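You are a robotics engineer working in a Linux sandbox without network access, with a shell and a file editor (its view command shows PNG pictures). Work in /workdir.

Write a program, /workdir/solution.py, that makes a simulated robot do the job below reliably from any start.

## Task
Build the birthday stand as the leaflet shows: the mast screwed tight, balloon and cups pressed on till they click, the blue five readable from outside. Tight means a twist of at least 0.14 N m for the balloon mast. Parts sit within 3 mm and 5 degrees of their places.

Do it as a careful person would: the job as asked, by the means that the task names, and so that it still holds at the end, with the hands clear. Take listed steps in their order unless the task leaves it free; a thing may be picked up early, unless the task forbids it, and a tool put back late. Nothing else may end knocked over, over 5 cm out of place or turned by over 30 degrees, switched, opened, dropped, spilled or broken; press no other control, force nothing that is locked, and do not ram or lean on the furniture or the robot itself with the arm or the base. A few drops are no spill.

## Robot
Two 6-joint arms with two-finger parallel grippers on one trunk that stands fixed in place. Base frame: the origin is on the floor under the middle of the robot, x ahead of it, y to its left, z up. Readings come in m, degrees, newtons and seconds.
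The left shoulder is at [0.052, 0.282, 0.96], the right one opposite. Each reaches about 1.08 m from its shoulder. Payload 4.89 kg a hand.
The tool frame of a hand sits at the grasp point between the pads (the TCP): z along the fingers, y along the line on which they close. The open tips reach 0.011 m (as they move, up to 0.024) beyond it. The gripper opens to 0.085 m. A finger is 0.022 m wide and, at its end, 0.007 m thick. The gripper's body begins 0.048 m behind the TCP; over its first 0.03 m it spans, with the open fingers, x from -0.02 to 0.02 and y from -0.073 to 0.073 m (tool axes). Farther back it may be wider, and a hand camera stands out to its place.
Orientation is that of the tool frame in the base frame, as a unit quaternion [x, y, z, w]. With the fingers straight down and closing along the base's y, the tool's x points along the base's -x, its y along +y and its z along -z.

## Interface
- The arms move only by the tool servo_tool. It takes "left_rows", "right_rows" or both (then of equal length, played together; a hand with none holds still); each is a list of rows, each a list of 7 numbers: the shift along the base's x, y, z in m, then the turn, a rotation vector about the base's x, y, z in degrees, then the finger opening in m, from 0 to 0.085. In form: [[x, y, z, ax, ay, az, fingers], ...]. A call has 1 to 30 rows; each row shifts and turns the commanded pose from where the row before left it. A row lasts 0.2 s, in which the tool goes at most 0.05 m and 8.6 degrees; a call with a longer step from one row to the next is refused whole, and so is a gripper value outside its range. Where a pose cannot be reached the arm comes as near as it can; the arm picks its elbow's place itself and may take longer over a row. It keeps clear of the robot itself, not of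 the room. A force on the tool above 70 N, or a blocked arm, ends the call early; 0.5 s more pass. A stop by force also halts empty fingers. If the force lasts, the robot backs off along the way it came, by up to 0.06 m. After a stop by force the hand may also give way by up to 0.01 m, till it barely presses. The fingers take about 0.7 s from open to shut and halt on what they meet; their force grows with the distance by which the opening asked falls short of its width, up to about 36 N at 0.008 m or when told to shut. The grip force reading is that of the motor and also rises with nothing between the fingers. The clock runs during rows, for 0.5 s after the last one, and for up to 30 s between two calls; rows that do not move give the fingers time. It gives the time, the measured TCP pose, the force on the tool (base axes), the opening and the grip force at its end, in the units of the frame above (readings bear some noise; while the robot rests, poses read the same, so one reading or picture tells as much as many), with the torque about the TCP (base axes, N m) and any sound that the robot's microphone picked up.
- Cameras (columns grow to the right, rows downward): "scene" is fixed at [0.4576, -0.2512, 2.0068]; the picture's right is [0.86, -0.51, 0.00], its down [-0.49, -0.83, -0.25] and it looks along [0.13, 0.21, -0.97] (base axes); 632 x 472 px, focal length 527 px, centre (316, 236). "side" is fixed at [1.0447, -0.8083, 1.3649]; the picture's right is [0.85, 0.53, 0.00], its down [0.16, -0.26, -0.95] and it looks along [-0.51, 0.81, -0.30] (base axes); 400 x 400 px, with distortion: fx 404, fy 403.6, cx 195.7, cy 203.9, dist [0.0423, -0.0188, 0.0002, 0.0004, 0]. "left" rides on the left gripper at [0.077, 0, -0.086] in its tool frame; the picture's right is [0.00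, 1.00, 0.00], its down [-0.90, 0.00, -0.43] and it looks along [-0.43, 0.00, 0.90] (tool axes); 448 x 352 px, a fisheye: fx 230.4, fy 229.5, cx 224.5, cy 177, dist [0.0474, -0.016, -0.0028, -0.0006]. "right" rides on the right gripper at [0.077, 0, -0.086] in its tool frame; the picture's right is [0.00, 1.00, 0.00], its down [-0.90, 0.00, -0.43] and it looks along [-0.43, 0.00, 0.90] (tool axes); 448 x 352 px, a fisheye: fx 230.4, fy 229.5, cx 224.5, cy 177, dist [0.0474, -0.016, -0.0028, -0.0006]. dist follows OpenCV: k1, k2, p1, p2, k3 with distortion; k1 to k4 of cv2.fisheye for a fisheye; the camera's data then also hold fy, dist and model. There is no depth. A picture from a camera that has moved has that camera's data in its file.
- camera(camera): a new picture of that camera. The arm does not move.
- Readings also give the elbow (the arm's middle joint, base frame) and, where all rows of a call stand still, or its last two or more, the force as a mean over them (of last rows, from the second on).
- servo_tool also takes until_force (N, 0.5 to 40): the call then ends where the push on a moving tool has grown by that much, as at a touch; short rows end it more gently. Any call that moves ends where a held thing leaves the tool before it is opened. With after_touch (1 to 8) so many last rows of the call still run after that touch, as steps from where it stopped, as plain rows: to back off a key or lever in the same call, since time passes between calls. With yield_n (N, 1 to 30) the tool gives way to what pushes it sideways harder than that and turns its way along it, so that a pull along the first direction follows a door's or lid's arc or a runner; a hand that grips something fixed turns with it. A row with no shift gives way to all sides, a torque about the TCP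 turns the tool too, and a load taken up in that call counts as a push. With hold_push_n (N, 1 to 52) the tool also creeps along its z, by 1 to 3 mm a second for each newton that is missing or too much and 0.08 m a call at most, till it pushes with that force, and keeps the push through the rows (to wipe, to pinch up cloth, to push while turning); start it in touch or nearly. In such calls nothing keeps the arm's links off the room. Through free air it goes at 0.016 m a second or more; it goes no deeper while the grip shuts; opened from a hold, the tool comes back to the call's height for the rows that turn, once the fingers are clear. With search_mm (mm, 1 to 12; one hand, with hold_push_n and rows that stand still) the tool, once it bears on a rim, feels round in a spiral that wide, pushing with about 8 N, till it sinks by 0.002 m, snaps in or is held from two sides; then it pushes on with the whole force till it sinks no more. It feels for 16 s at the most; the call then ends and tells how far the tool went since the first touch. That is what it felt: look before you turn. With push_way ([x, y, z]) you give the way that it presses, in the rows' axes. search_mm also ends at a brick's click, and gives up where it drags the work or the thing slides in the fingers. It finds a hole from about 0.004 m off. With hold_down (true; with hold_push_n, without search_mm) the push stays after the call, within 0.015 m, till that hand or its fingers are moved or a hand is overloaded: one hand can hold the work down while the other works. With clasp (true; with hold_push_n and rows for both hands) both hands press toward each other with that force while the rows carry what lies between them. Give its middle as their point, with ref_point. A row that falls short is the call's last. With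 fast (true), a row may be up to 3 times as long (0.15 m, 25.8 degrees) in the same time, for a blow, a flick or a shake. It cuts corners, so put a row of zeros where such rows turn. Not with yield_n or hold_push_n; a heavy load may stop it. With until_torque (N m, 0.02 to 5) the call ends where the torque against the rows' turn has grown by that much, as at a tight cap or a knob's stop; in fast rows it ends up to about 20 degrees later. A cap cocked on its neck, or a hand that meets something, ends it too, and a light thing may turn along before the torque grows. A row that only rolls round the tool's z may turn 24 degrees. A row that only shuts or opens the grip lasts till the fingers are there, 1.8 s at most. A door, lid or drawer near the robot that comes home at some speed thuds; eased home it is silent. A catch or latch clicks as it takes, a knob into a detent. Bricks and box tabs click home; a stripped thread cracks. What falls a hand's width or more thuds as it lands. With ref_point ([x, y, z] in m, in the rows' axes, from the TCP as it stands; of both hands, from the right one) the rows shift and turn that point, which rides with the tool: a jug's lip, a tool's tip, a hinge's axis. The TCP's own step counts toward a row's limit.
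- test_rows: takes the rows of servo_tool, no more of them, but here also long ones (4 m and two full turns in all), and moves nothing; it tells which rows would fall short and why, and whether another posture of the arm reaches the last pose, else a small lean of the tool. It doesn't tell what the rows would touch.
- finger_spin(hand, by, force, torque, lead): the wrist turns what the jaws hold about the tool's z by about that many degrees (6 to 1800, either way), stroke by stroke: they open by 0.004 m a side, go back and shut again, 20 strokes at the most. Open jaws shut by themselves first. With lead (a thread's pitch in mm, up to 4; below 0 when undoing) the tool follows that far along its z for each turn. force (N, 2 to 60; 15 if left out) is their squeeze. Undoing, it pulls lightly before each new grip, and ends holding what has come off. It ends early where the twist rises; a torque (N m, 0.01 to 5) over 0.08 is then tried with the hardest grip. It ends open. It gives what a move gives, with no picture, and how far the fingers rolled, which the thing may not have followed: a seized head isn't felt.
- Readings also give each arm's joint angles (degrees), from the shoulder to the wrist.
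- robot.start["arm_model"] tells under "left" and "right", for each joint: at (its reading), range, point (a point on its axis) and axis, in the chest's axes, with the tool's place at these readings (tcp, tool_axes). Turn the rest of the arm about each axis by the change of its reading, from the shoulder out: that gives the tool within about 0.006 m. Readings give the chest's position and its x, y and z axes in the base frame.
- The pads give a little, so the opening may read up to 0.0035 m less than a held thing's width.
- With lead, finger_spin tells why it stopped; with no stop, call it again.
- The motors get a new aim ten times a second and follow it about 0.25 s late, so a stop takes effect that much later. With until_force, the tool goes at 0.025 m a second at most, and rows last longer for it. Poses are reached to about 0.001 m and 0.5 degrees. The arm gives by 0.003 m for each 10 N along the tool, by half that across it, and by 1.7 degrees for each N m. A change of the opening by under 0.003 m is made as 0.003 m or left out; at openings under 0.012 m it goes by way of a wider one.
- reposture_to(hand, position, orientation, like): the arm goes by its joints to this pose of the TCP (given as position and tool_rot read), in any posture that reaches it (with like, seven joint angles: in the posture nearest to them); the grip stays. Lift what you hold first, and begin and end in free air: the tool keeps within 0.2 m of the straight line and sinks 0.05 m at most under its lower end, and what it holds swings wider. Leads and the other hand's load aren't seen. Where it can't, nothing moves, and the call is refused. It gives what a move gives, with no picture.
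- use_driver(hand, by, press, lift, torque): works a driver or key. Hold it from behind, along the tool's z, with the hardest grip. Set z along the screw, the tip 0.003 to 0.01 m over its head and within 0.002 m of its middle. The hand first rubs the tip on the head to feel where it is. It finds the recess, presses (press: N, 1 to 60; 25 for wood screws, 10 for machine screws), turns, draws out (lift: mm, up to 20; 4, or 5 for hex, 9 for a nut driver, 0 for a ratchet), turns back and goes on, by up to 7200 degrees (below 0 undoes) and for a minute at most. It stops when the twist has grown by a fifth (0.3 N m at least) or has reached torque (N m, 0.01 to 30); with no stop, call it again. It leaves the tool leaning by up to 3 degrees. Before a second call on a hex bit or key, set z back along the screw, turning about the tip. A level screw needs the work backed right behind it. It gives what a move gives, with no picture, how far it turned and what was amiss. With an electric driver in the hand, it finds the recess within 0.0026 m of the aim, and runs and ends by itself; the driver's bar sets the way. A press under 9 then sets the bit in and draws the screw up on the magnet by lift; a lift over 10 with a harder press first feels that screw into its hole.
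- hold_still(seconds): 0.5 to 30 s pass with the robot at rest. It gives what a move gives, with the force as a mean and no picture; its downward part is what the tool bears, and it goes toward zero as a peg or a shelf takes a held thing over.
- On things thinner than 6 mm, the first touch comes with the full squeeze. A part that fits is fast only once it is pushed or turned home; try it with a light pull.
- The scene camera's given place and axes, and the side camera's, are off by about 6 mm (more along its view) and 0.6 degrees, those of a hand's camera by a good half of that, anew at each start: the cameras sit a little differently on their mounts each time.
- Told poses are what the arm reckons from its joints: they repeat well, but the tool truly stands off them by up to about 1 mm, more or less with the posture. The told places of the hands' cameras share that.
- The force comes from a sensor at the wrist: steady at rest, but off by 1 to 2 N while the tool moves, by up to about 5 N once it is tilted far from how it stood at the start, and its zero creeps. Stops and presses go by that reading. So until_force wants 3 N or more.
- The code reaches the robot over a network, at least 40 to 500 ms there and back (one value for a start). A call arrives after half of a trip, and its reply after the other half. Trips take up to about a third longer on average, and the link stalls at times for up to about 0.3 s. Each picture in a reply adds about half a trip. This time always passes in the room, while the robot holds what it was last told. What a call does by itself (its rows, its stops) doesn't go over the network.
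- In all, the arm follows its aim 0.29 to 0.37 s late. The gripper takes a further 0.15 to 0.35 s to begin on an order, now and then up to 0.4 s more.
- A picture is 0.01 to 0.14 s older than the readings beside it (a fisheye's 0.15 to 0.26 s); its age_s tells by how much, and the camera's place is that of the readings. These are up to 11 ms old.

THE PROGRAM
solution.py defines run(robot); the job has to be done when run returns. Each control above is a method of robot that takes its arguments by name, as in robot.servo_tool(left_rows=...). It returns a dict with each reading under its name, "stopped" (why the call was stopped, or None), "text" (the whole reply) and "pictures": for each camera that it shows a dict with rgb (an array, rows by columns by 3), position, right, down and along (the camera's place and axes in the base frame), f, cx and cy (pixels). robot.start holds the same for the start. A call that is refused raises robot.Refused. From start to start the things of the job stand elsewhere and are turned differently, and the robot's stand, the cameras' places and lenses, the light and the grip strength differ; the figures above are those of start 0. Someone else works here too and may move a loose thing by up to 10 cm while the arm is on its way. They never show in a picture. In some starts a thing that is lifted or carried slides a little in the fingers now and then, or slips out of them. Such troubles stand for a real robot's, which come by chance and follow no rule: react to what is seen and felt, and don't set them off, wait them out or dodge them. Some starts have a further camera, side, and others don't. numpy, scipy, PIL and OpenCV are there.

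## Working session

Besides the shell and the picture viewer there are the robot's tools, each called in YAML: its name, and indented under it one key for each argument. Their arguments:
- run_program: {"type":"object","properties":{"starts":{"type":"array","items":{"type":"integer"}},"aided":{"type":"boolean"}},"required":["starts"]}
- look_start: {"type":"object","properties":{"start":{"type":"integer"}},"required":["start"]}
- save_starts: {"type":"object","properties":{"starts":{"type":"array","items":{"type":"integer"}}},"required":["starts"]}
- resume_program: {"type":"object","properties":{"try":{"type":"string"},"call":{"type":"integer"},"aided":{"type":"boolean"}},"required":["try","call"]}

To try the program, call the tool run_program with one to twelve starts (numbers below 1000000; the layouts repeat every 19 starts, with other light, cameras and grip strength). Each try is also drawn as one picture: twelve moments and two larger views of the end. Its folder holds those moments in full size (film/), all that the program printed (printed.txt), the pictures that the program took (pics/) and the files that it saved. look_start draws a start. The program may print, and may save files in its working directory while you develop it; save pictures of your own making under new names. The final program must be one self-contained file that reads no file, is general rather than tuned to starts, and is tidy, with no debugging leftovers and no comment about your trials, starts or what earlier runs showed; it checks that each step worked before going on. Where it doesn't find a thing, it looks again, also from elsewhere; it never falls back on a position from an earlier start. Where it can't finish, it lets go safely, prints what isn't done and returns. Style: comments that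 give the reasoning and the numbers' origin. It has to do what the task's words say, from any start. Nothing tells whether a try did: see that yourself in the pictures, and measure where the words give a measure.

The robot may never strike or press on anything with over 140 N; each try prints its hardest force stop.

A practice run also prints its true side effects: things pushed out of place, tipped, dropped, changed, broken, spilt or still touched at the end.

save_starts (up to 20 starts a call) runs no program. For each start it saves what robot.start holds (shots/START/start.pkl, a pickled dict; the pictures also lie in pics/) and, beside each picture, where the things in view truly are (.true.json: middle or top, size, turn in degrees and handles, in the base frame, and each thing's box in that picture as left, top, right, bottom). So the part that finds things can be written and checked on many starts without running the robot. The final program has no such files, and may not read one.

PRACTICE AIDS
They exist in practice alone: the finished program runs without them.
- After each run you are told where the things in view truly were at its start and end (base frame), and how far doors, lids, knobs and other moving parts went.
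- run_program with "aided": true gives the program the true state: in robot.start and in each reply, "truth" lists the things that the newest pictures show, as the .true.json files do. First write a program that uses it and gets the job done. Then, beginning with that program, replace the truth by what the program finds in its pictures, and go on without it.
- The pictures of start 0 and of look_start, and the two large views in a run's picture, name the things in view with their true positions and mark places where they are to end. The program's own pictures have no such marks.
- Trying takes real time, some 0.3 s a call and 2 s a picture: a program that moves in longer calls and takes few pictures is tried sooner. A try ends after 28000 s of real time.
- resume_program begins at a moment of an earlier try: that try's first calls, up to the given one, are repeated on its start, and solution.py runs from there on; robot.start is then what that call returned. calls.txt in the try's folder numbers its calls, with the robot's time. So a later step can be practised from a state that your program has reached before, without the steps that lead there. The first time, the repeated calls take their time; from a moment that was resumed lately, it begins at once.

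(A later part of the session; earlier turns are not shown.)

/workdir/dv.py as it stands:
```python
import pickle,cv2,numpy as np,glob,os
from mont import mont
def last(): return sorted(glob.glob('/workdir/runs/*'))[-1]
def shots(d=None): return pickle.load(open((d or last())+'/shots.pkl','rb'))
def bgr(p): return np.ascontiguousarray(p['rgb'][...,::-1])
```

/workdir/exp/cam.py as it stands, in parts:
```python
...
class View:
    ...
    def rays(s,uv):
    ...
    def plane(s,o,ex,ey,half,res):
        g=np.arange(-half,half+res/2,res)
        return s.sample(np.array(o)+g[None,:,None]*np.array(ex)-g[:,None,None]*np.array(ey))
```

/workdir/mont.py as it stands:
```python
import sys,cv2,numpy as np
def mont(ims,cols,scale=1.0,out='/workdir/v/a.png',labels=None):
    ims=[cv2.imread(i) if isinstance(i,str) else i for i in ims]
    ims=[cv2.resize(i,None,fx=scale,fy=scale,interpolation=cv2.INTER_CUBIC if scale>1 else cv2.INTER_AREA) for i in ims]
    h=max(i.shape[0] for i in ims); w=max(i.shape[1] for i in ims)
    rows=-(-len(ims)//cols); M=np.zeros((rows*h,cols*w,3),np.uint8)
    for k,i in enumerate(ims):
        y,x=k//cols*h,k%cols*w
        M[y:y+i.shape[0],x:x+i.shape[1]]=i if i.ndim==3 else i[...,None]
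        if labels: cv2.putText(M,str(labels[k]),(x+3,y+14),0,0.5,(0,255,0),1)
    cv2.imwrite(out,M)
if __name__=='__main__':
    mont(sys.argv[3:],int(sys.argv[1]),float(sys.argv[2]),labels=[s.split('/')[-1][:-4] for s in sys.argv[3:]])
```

resume_program:
  try: "runs/008_start0"
  call: 65
  aided: true

```text
start 0: the program ran to its end; ended at 312 s after 81 calls; force stops 0; side effects: bd cup4 is still touched; picture: runs/010_start0/film.png
truly, at the start (base frame, m): birthday stand middle [0.69, 0.016, 0.989], turned 43.0 degrees; birthday candle middle [0.391, 0.056, 1.021], turned -45.0 degrees; birthday candle middle [0.431, 0.095, 1.021], turned -45.0 degrees; birthday candle middle [0.47, 0.135, 1.021], turned -45.0 degrees; birthday candle middle [0.51, 0.175, 1.021], turned -45.0 degrees; birthday candle middle [0.549, 0.214, 1.021], turned -45.0 degrees; wooden five middle [0.533, -0.152, 1.004], turned -55.0 degrees; wooden heart middle [0.727, -0.214, 1.003], turned -45.0 degrees; wooden star middle [0.762, -0.178, 1.004], turned -45.0 degrees; candle cup middle [0.501, -0.013, 0.985], turned 125.0 degrees; candle cup middle [0.571, 0.289, 0.985], turned 2.0 degrees; candle cup middle [0.375, 0.134, 0.985], turned 155.0 degrees; candle cup middle [0.349, 0.015, 0.985], turned 149.0 degrees; candle cup middle [0.485, -0.093, 0.985], turned -36.0 degrees; balloon mast middle [0.873, -0.215, 0.982], turned -50.0 degrees; wooden balloon middle [0.865, -0.052, 0.989], turned -43.0 degrees
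truly, at the end (base frame, m): birthday stand middle [0.69, 0.017, 0.989], turned 43.0 degrees; birthday candle middle [0.391, 0.056, 1.021], turned -45.0 degrees; birthday candle middle [0.431, 0.095, 1.021], turned -45.0 degrees; birthday candle middle [0.47, 0.135, 1.021], turned -45.0 degrees; birthday candle middle [0.51, 0.175, 1.021], turned -45.0 degrees; birthday candle middle [0.549, 0.214, 1.021], turned -45.0 degrees; wooden five middle [0.533, -0.152, 1.004], turned -55.0 degrees; wooden heart middle [0.727, -0.214, 1.003], turned -45.0 degrees; wooden star middle [0.762, -0.178, 1.004], turned -45.0 degrees; candle cup middle [0.501, -0.013, 0.985], turned 125.0 degrees; candle cup middle [0.571, 0.289, 0.985], turned 2.0 degrees; candle cup middle [0.375, 0.134, 0.985], turned 155.0 degrees; candle cup middle [0.349, 0.015, 0.985], turned 149.0 degrees; candle cup middle [0.607, -0.022, 0.997], turned -36.0 degrees; balloon mast middle [0.69, 0.017, 1.052], turned -176.0 degrees; wooden balloon middle [0.69, 0.017, 1.123], turned 120.0 degrees
[-3.89956331e-04 -2.73050362e-04  9.99882380e-01]
(array([ 20.08377035,  17.19096576, 100.20679273, 181.63725759,
        76.50918199, 173.57678759]), np.float64(-0.17720142093499314))
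   truth [([0.69, 0.017, 1.139], 124.0, 8)]
STOP stopped in row 4 (right hand): the force on the tool changed by as much as was asked; the 
touch t=204.7 [0.6795, 0.0086, 1.1472] F [-1.3, -1.3, -1.4] T [0.29, -0.41, 0.06] w 0.0412 35.3 {'stopped': "stopped in row 4 (right hand): the force on the tool changed by as much as was asked; the commanded pose now lies on the row's line, as far along as the tool got"}
   truth [([0.689, 0.017, 1.136], 124.0, 8)]
search t=217.5 [0.6837, 0.0088, 1.1407] F [-0.4, -2.3, -3.2] T [0.33, -0.4, 0.2] w 0.0412 36.0 {'stopped': 'stopped in row 3 (right hand): it sank and bears again, or is held from two sides; the commanded pose is now the measured one', 'the right tool went since the first touch': [0.0049, 0.0002, -0.0063]}
   truth [([0.694, 0.016, 1.131], 122.0, 9)]
open t=220.0 [0.6833, 0.008, 1.1408] F [-0.5, -1.7, -3.4] T [0.34, -0.46, 0.18] w 0.0605 0.1 {}
   truth [([0.69, 0.017, 1.125], 120.0, 0)]
STOP stopped in row 12 (right hand): the force on the tool changed by as much as was asked; the
touch t=232.1 [0.6865, 0.0143, 1.1762] F [0.9, -1.2, 1.4] T [0.12, 0.14, 0.03] w 0.0 26.0 {'stopped': "stopped in row 12 (right hand): the force on the tool changed by as much as was asked; the commanded pose now lies on the row's line, as far along as the tool got"}
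176.1:2.9 176.0:4.7 175.9:6.2 175.0:6.4snap 175.0:8.2 174.9:10.0 174.9:11.7 174.9:13.7 174.9:15.8 174.8:17.3 174.8:18.8 174.8:20.8 174.8:22.4 174.9:24.0 174.9:25.6 174.8:27.6 174.8:29.5 174.8:30.9 174.8:32.3
   truth [([0.69, 0.016, 1.123], 120.0, 0)]
37.6:0.5 36.9:1.1 35.6:0.1 35.1:2.0 35.0:3.0 34.2:3.0 33.9:4.6 32.8:5.3 30.7:3.7 30.3:5.3 30.2:5.7 29.8:7.0 29.4:9.1 29.2:9.5 28.7:11.7 28.2:13.1 28.2:13.9 24.1:8.1snap 24.1:9.8 24.1:11.7 24.1:13.2 24.0:15.5 24.0:18.0 23.8:19.0 22.9:19.8 22.2:20.5 21.9:21.5 21.9:24.1 21.9:25.9 21.9:28.2 21.9:30.1 21.8:31.8 21.8:34.4
   truth [([0.501, -0.013, 0.985], 125.0, 0), ([0.571, 0.289, 0.985], 2.0, 0), ([0.375, 0.134, 0.985], 155.0, 0), ([0.349, 0.015, 0.985], 149.0, 0), ([0.607, -0.022, 0.997], -36.0, 0)]
```

```bash
cd /workdir; python3 -c "
from dv import *
S=shots()
mont([bgr(s['pic']) for s in S],5,0.8,labels=[s['tag'] for s in S])"
```

```text
(no output)
```

View /workdir/v/a.png

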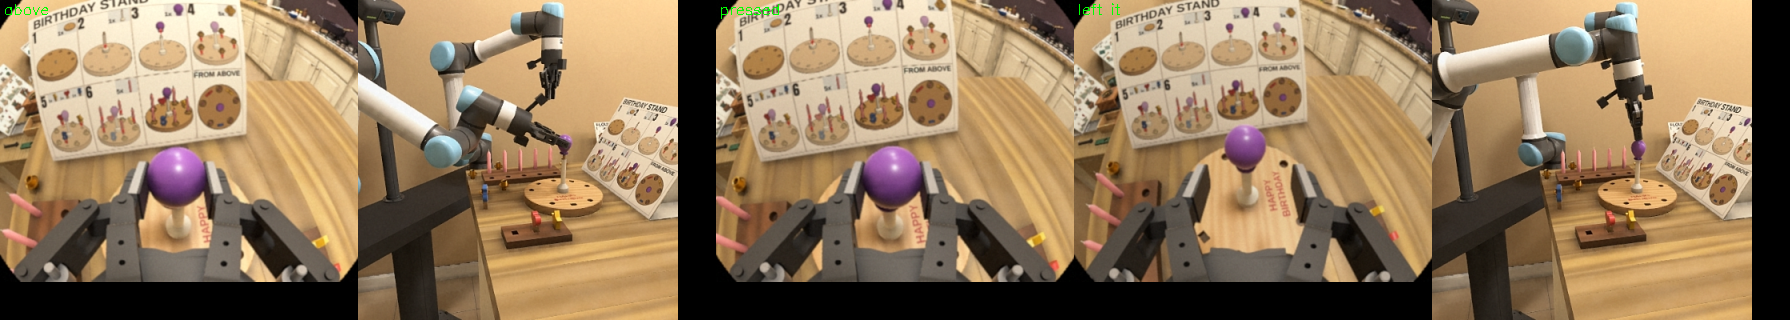

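```bash
cd /workdir
python3 -c "
from dv import *
import json
rows=[]
for i in range(19):
    im=cv2.imread(f'shots/{i}/pics/000_scene.png'); im=cv2.copyMakeBorder(im,40,40,40,40,cv2.BORDER_CONSTANT)
    T=json.load(open(f'shots/{i}/pics/000_scene.true.json'))['things']; r=[]
    for name,n in (('cup',5),('five',1),('star',1),('heart',1),('birthday candle',1)):
        L=[t for t in T if name in t['name']][:n]
        for k in range(n):
            if k<len(L):
                b=L[k]['box']; x,y=(b[0]+b[2])//2+40,(b[1]+b[3])//2+40; r.append(im[y-17:y+17,x-17:x+17])
            else: r.append(np.zeros((34,34,3),np.uint8))
    rows+=r
mont(rows,18,3.0)
"
```

```text
(no output)
```

View /workdir/v/a.png

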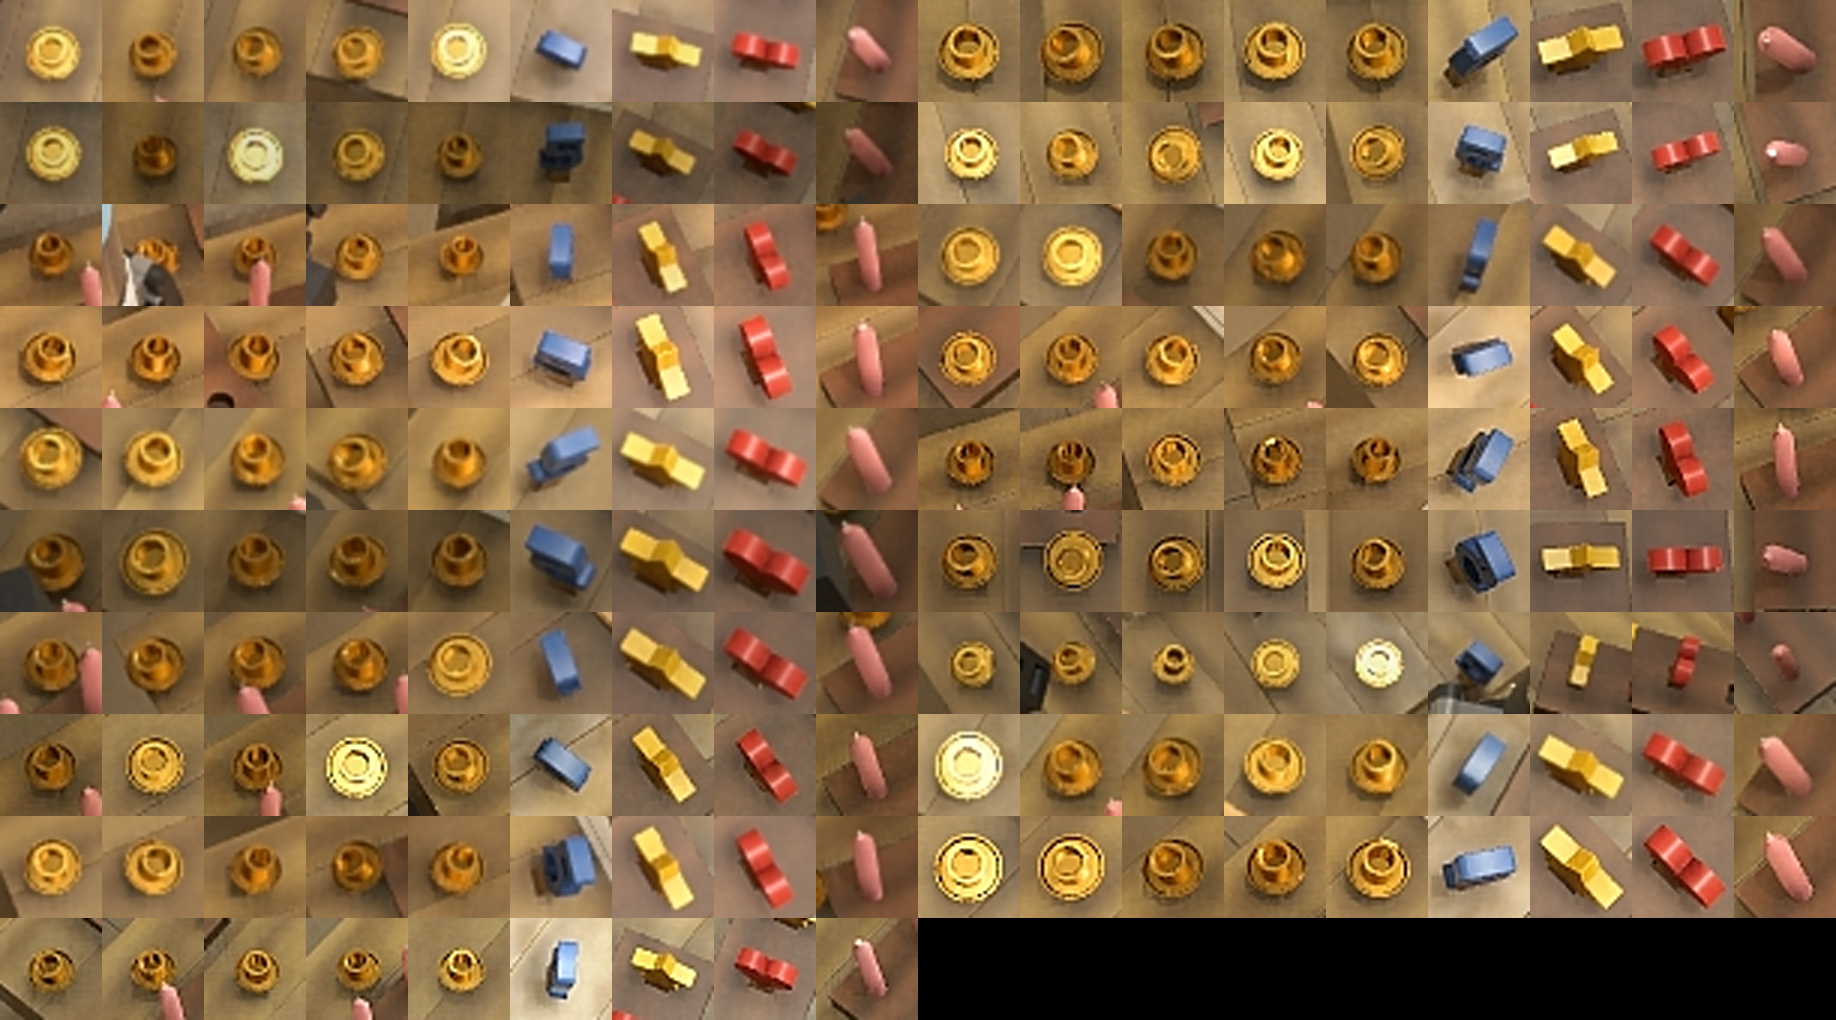

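```bash
cd /workdir; cat > exp/fix.py <<'E'
import sys; sys.path[:0]=['/workdir','/workdir/exp']
from dv import *; from cam import *
np.set_printoptions(precision=3,suppress=True)
def V(i,c): return View(pickle.load(open(f'shots/{i}/start.pkl','rb'))['pictures'][c])
print('wall',V(6,'scene').onz([[215,150],[430,85]],0.05),V(12,'scene').onz([[140,160],[330,85]],0.05), V(16,'scene').onz([[250,60],[330,35]],0.05))
def tri(a,ua,b,ub):
    A=np.zeros((3,3));B=np.zeros(3)
    for v,u in((a,ua),(b,ub)):
        d=v.rays(u);M=np.eye(3)-np.outer(d,d);A+=M;B+=M@v.p
    return np.linalg.solve(A,B)
a,b=V(13,'scene'),V(13,'side')
out=[cv2.resize(bgr(a.pic)[0:200,100:360],None,fx=3,fy=3),cv2.resize(bgr(b.pic)[140:300,170:380],None,fx=3.7,fy=3.7)]
S=shots('runs/004_start0'); x=np.load('/tmp/corr0.npy')
def grid(im,half,res,step):
    im=np.ascontiguousarray(im[...,::-1]); n=im.shape[0]; c=half/res
    for k in range(-40,41):
        for j in range(-40,41):
            cv2.circle(im,(int(round(c+k*step/res)),int(round(c+j*step/res))),2 if (k%5==0 and j%5==0) else 0,(0,255,0) if k and j else (255,255,0),-1)
    return im
e1=np.array([1,-1,0])/2**.5;e2=np.array([1,1,0])/2**.5
out.append(grid(View(S[20]['pic'],x[:6]).plane([0.47,0.135,0.989],e1,e2,0.15,0.0005),0.15,0.0005,0.01))
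out.append(grid(View(S[20]['pic'],x[:6]).plane([0.727,-0.214,0.989],e1,e2,0.15,0.0005),0.15,0.0005,0.01))
mont(out,2)
E
python3 exp/fix.py
```

```text
wall [[-0.105  0.63   0.05 ]
 [ 0.585  1.189  0.05 ]] [[-0.107  0.628  0.05 ]
 [ 0.515  1.055  0.05 ]] [[-0.081  0.763  0.05 ]
 [ 0.156  0.982  0.05 ]]
```

View /workdir/v/a.png

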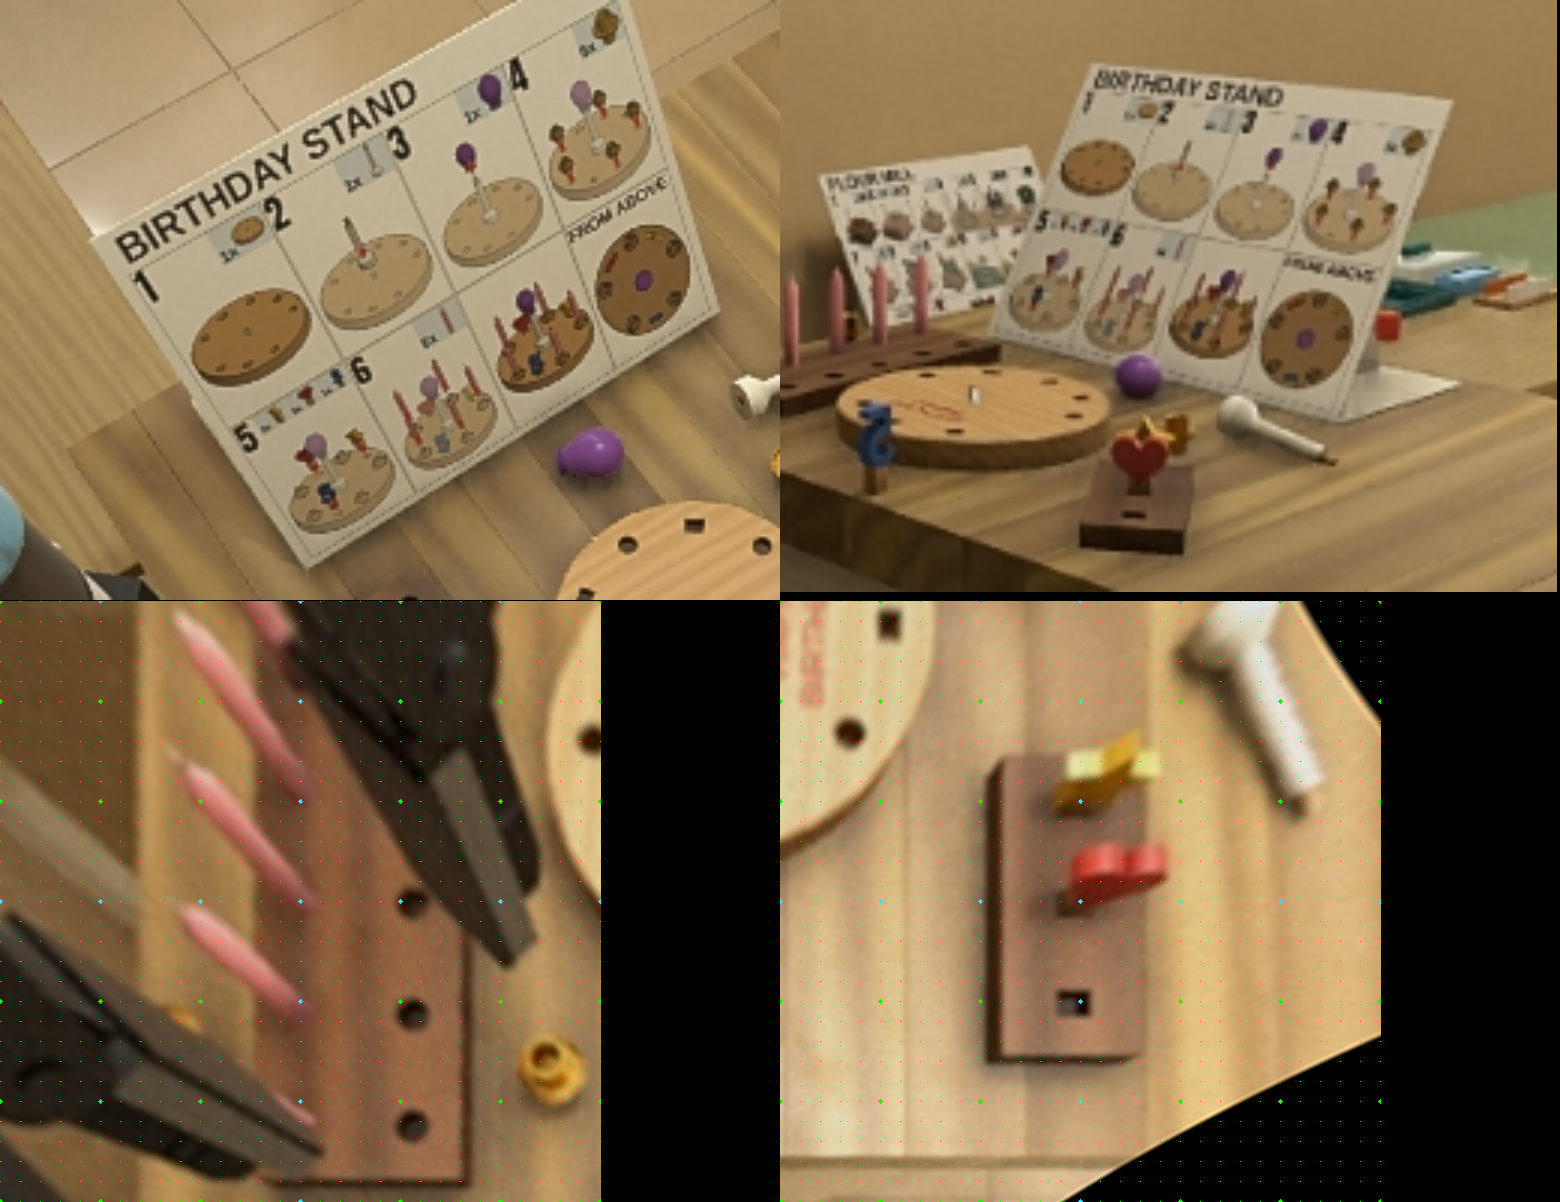

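```bash
cd /workdir
python3 - <<'E'
import sys; sys.path[:0]=['/workdir','/workdir/exp']
from dv import *; from cam import *
np.set_printoptions(precision=3,suppress=True)
def V(i,c): return View(pickle.load(open(f'shots/{i}/start.pkl','rb'))['pictures'][c])
def tri(a,ua,b,ub):
    A=np.zeros((3,3));B=np.zeros(3)
    for v,u in((a,ua),(b,ub)):
        d=v.rays(np.array(u,float));M=np.eye(3)-np.outer(d,d);A+=M;B+=M@v.p
    return np.linalg.solve(A,B)
a,b=V(13,'scene'),V(13,'side')
BL=tri(a,(203.3,190),b,(226.2,230.5));BR=tri(a,(340,105),b,(321.4,253.5));TL=tri(a,(130,79.3),b,(253.8,156.8))
print(BL,BR,TL,np.linalg.norm(BR-BL),np.linalg.norm(TL-BL),np.degrees(np.arcsin((TL-BL)[2]/np.linalg.norm(TL-BL))))
print(a.onz([[203.3,190],[340,105]],0.97))
for i,c in ((0,[[254,98],[445,143]]),(4,[[401,137],[510,298]]),(11,[[274,125],[499,124]]),(1,[[137,135],[382,116]])):
    P=V(i,'scene').onz(c,0.97); print(i,P.ravel(),np.linalg.norm(P[1]-P[0]))
E
```

```text
[0.639 0.298 0.966] [0.936 0.001 0.966] [0.746 0.408 1.228] 0.42026648258306776 0.3038280388042569 59.80252658766329
[[0.624 0.294 0.97 ]
 [0.917 0.    0.97 ]]
0 [0.634 0.312 0.97  0.932 0.013 0.97 ] 0.42237129486996805
4 [0.614 0.251 0.97  0.954 0.003 0.97 ] 0.4210114864905667
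11 [ 0.727  0.215  0.97   1.021 -0.101  0.97 ] 0.4312634595873923
1 [0.588 0.348 0.97  0.883 0.035 0.97 ] 0.43019131065044897
```

```bash
cd /workdir && ls && ls runs && cat exp/kin.py && cat exp/cam.py && cat dv.py
```

```text
dv.py
exp
last.sh
mont.py
pics
runs
shots
solution.py
src
start0
v
002_start18
003_start0
004_start0
005_start0
006_start0
007_start0
008_start0
009_start0
010_start0
SIDE={'left':-1.,'right':1.}
EZ=np.array([0,0,1.])
def unit(v): return v/np.maximum(np.linalg.norm(v,axis=-1,keepdims=True),1e-12)
def ik(h,p,R):
    s=SIDE[h]; base=np.array([0.06,-0.42*s,0.96])
    z=R[...,2]; W=p-0.242*z-base
    rho=np.hypot(W[...,0],W[...,1]); phi=np.arctan2(W[...,1],W[...,0])-s*np.arcsin(np.clip(0.134/rho,-1,1))
    er=np.stack([np.cos(phi),np.sin(phi),0*phi],-1); el=np.cross(EZ,er)
    a=unit(np.cross(z,el)); c=W-0.1*a
    r=(c*er).sum(-1); hgt=c[...,2]; d2=r*r+hgt*hgt
    ce=(d2-0.425**2-0.392**2)/(2*0.425*0.392); e=np.arccos(np.clip(ce,-1,1))
    q2=np.arctan2(r,hgt)-np.arctan2(0.392*np.sin(e),0.425+0.392*np.cos(e))
    th=np.arctan2(-a[...,2],(a*er).sum(-1))
    q5=q2+e-th
    q6=np.arccos(np.clip(s*(z*el).sum(-1),-1,1))
    x=R[...,0]
    q7=np.arctan2(-s*(np.cross(-a,x)*z).sum(-1)*-1,(-a*x).sum(-1))
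    return np.degrees(np.stack([s*phi,q2,e,q5,q6,q7],-1)),ce
def look_pose(target,dist,az,el):
    """camera at dist from target, looking along azimuth az and el degrees below horizontal, camera below/behind the tool"""
    v=np.array([np.cos(np.radians(az))*np.cos(np.radians(el)),np.sin(np.radians(az))*np.cos(np.radians(el)),-np.sin(np.radians(el))])
    R=rz(az)@ry(-(90-el-25.5))@DOWN
    return np.array(target)-dist*v-R@np.array([0.077,0,-0.086]),R
def fk(h,q):
    s=SIDE[h]; q=np.radians(q); base=np.array([0.06,-0.42*s,0.96]); f=lambda x:x[...,None]
    phi=s*q[...,0]; er=np.stack([np.cos(phi),np.sin(phi),0*phi],-1); el=np.cross(EZ,er)
    q2,q23=q[...,1],q[...,1]+q[...,2]; th=q23-q[...,3]
    c=base+f(0.425*np.sin(q2)+0.392*np.sin(q23))*er+f(0.425*np.cos(q2)+0.392*np.cos(q23))*EZ
    a=f(np.cos(th))*er-f(np.sin(th))*EZ; n=-f(np.sin(th))*er-f(np.cos(th))*EZ
    z=f(np.sin(q[...,4]))*n+s*f(np.cos(q[...,4]))*el
    x=-f(np.cos(q[...,5]))*a-s*f(np.sin(q[...,5]))*np.cross(z,a)
    return c+s*0.134*el+0.1*a+0.242*z,np.stack([x,np.cross(z,x),z],-1)
def goj(b,h,p,R,w=None):
    if w is not None: b.w[h]=w
    p0,R0=b.pose(h); q0=ik(h,p0,R0)[0]; q1,ce=ik(h,np.array(p,float),R)
    if ce>0.999: print('UNREACHABLE',q1)
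    for n in range(2,200):
        P,Rs=fk(h,np.linspace(q0,q1,n)); d=np.diff(P,axis=0); rv=Rot.from_matrix(Rs[1:]@Rs[:-1].transpose(0,2,1)).as_rotvec(degrees=True)
        if np.linalg.norm(d,axis=1).max()<0.045 and np.linalg.norm(rv,axis=1).max()<8.3: break
    rows=np.c_[d,rv,np.full(len(d),b.w[h])].tolist()
    while rows:
        r=b.call('servo_tool',**{h+'_rows':rows[:30]}); rows=rows[30:]
        if r['stopped']: print('STOP',r['stopped']); break
    return r
STD=('t','chest position','chest axes','truth','pictures','text')
def show(tag,r,h):
    ex={k:v for k,v in r.items() if k not in STD and not k.startswith(('left_','right_','left joints','right joints','stopped ')) and v is not None}
    print(tag,'t=%.1f'%r['t'],r[h+'_position'],'F',r[h+'_force'],'T',r[h+'_wrist_torque'],'w',r[h+'_gripper_width'],r[h+'_grip_force'],ex)
def truth(b,name,cam='scene'):
    r=b.r.camera(camera=cam)
    print('   truth',[(t['centre'],t['yaw'],t['tilt']) for t in r['truth'] if name in t['name']])
def still(b,h,n=3,w=None,**k):
    if w is not None: b.w[h]=w
    return b.call('servo_tool',**{h+'_rows':[[0,0,0,0,0,0,b.w[h]]]*n},**k)
import numpy as np, cv2
from scipy.spatial.transform import Rotation as Rot
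class View:
    def __init__(s,pic,corr=np.zeros(6)):
        s.pic=pic; s.rgb=pic['rgb']; s.f=np.array([pic['f'],pic.get('fy',pic['f'])]); s.c=np.array([pic['cx'],pic['cy']]); s.k=pic.get('dist'); s.model=pic.get('model')
        A=np.array([pic['right'],pic['down'],pic['along']]).T
        u,_,vt=np.linalg.svd(A); s.A0=u@vt; s.p0=np.array(pic['position']); s.set(corr)
    def set(s,corr):
        s.p=s.p0+s.A0@corr[:3]; s.A=s.A0@Rot.from_rotvec(corr[3:]).as_matrix(); return s
    def project(s,P):
        q=(P-s.p)@s.A
        if s.model=='fisheye':
            r=np.hypot(q[...,0],q[...,1])+1e-12; t=np.arctan2(r,q[...,2]); t2=t*t; k=s.k
            m=t*(1+t2*(k[0]+t2*(k[1]+t2*(k[2]+t2*k[3]))))/r
            return q[...,:2]*m[...,None]*s.f+s.c
        return q[...,:2]/q[...,2:]*s.f+s.c
    def rays(s,uv):
        x=(np.asarray(uv,float)-s.c)/s.f
        if s.model=='fisheye':
            d=np.hypot(x[...,0],x[...,1])+1e-12; t=d.copy(); k=s.k
            for _ in range(8):
                t2=t*t; t=d/(1+t2*(k[0]+t2*(k[1]+t2*(k[2]+t2*k[3]))))
            q=np.concatenate([x*(np.sin(t)/d)[...,None],np.cos(t)[...,None]],-1)
        else:
            q=np.concatenate([x,np.ones_like(x[...,:1])],-1); q/=np.linalg.norm(q,axis=-1,keepdims=True)
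        return q@s.A.T
    def onz(s,uv,z):
        d=s.rays(uv); return s.p+d*((z-s.p[2])/d[...,2])[...,None]
    def sample(s,P,img=None):
        uv=s.project(P).astype(np.float32)
        return cv2.remap(s.rgb if img is None else img,uv[...,0],uv[...,1],cv2.INTER_CUBIC)
    def plane(s,o,ex,ey,half,res):
        g=np.arange(-half,half+res/2,res)
        return s.sample(np.array(o)+g[None,:,None]*np.array(ex)-g[:,None,None]*np.array(ey))
import pickle,cv2,numpy as np,glob,os
from mont import mont
def last(): return sorted(glob.glob('/workdir/runs/*'))[-1]
def shots(d=None): return pickle.load(open((d or last())+'/shots.pkl','rb'))
def bgr(p): return np.ascontiguousarray(p['rgb'][...,::-1])
```

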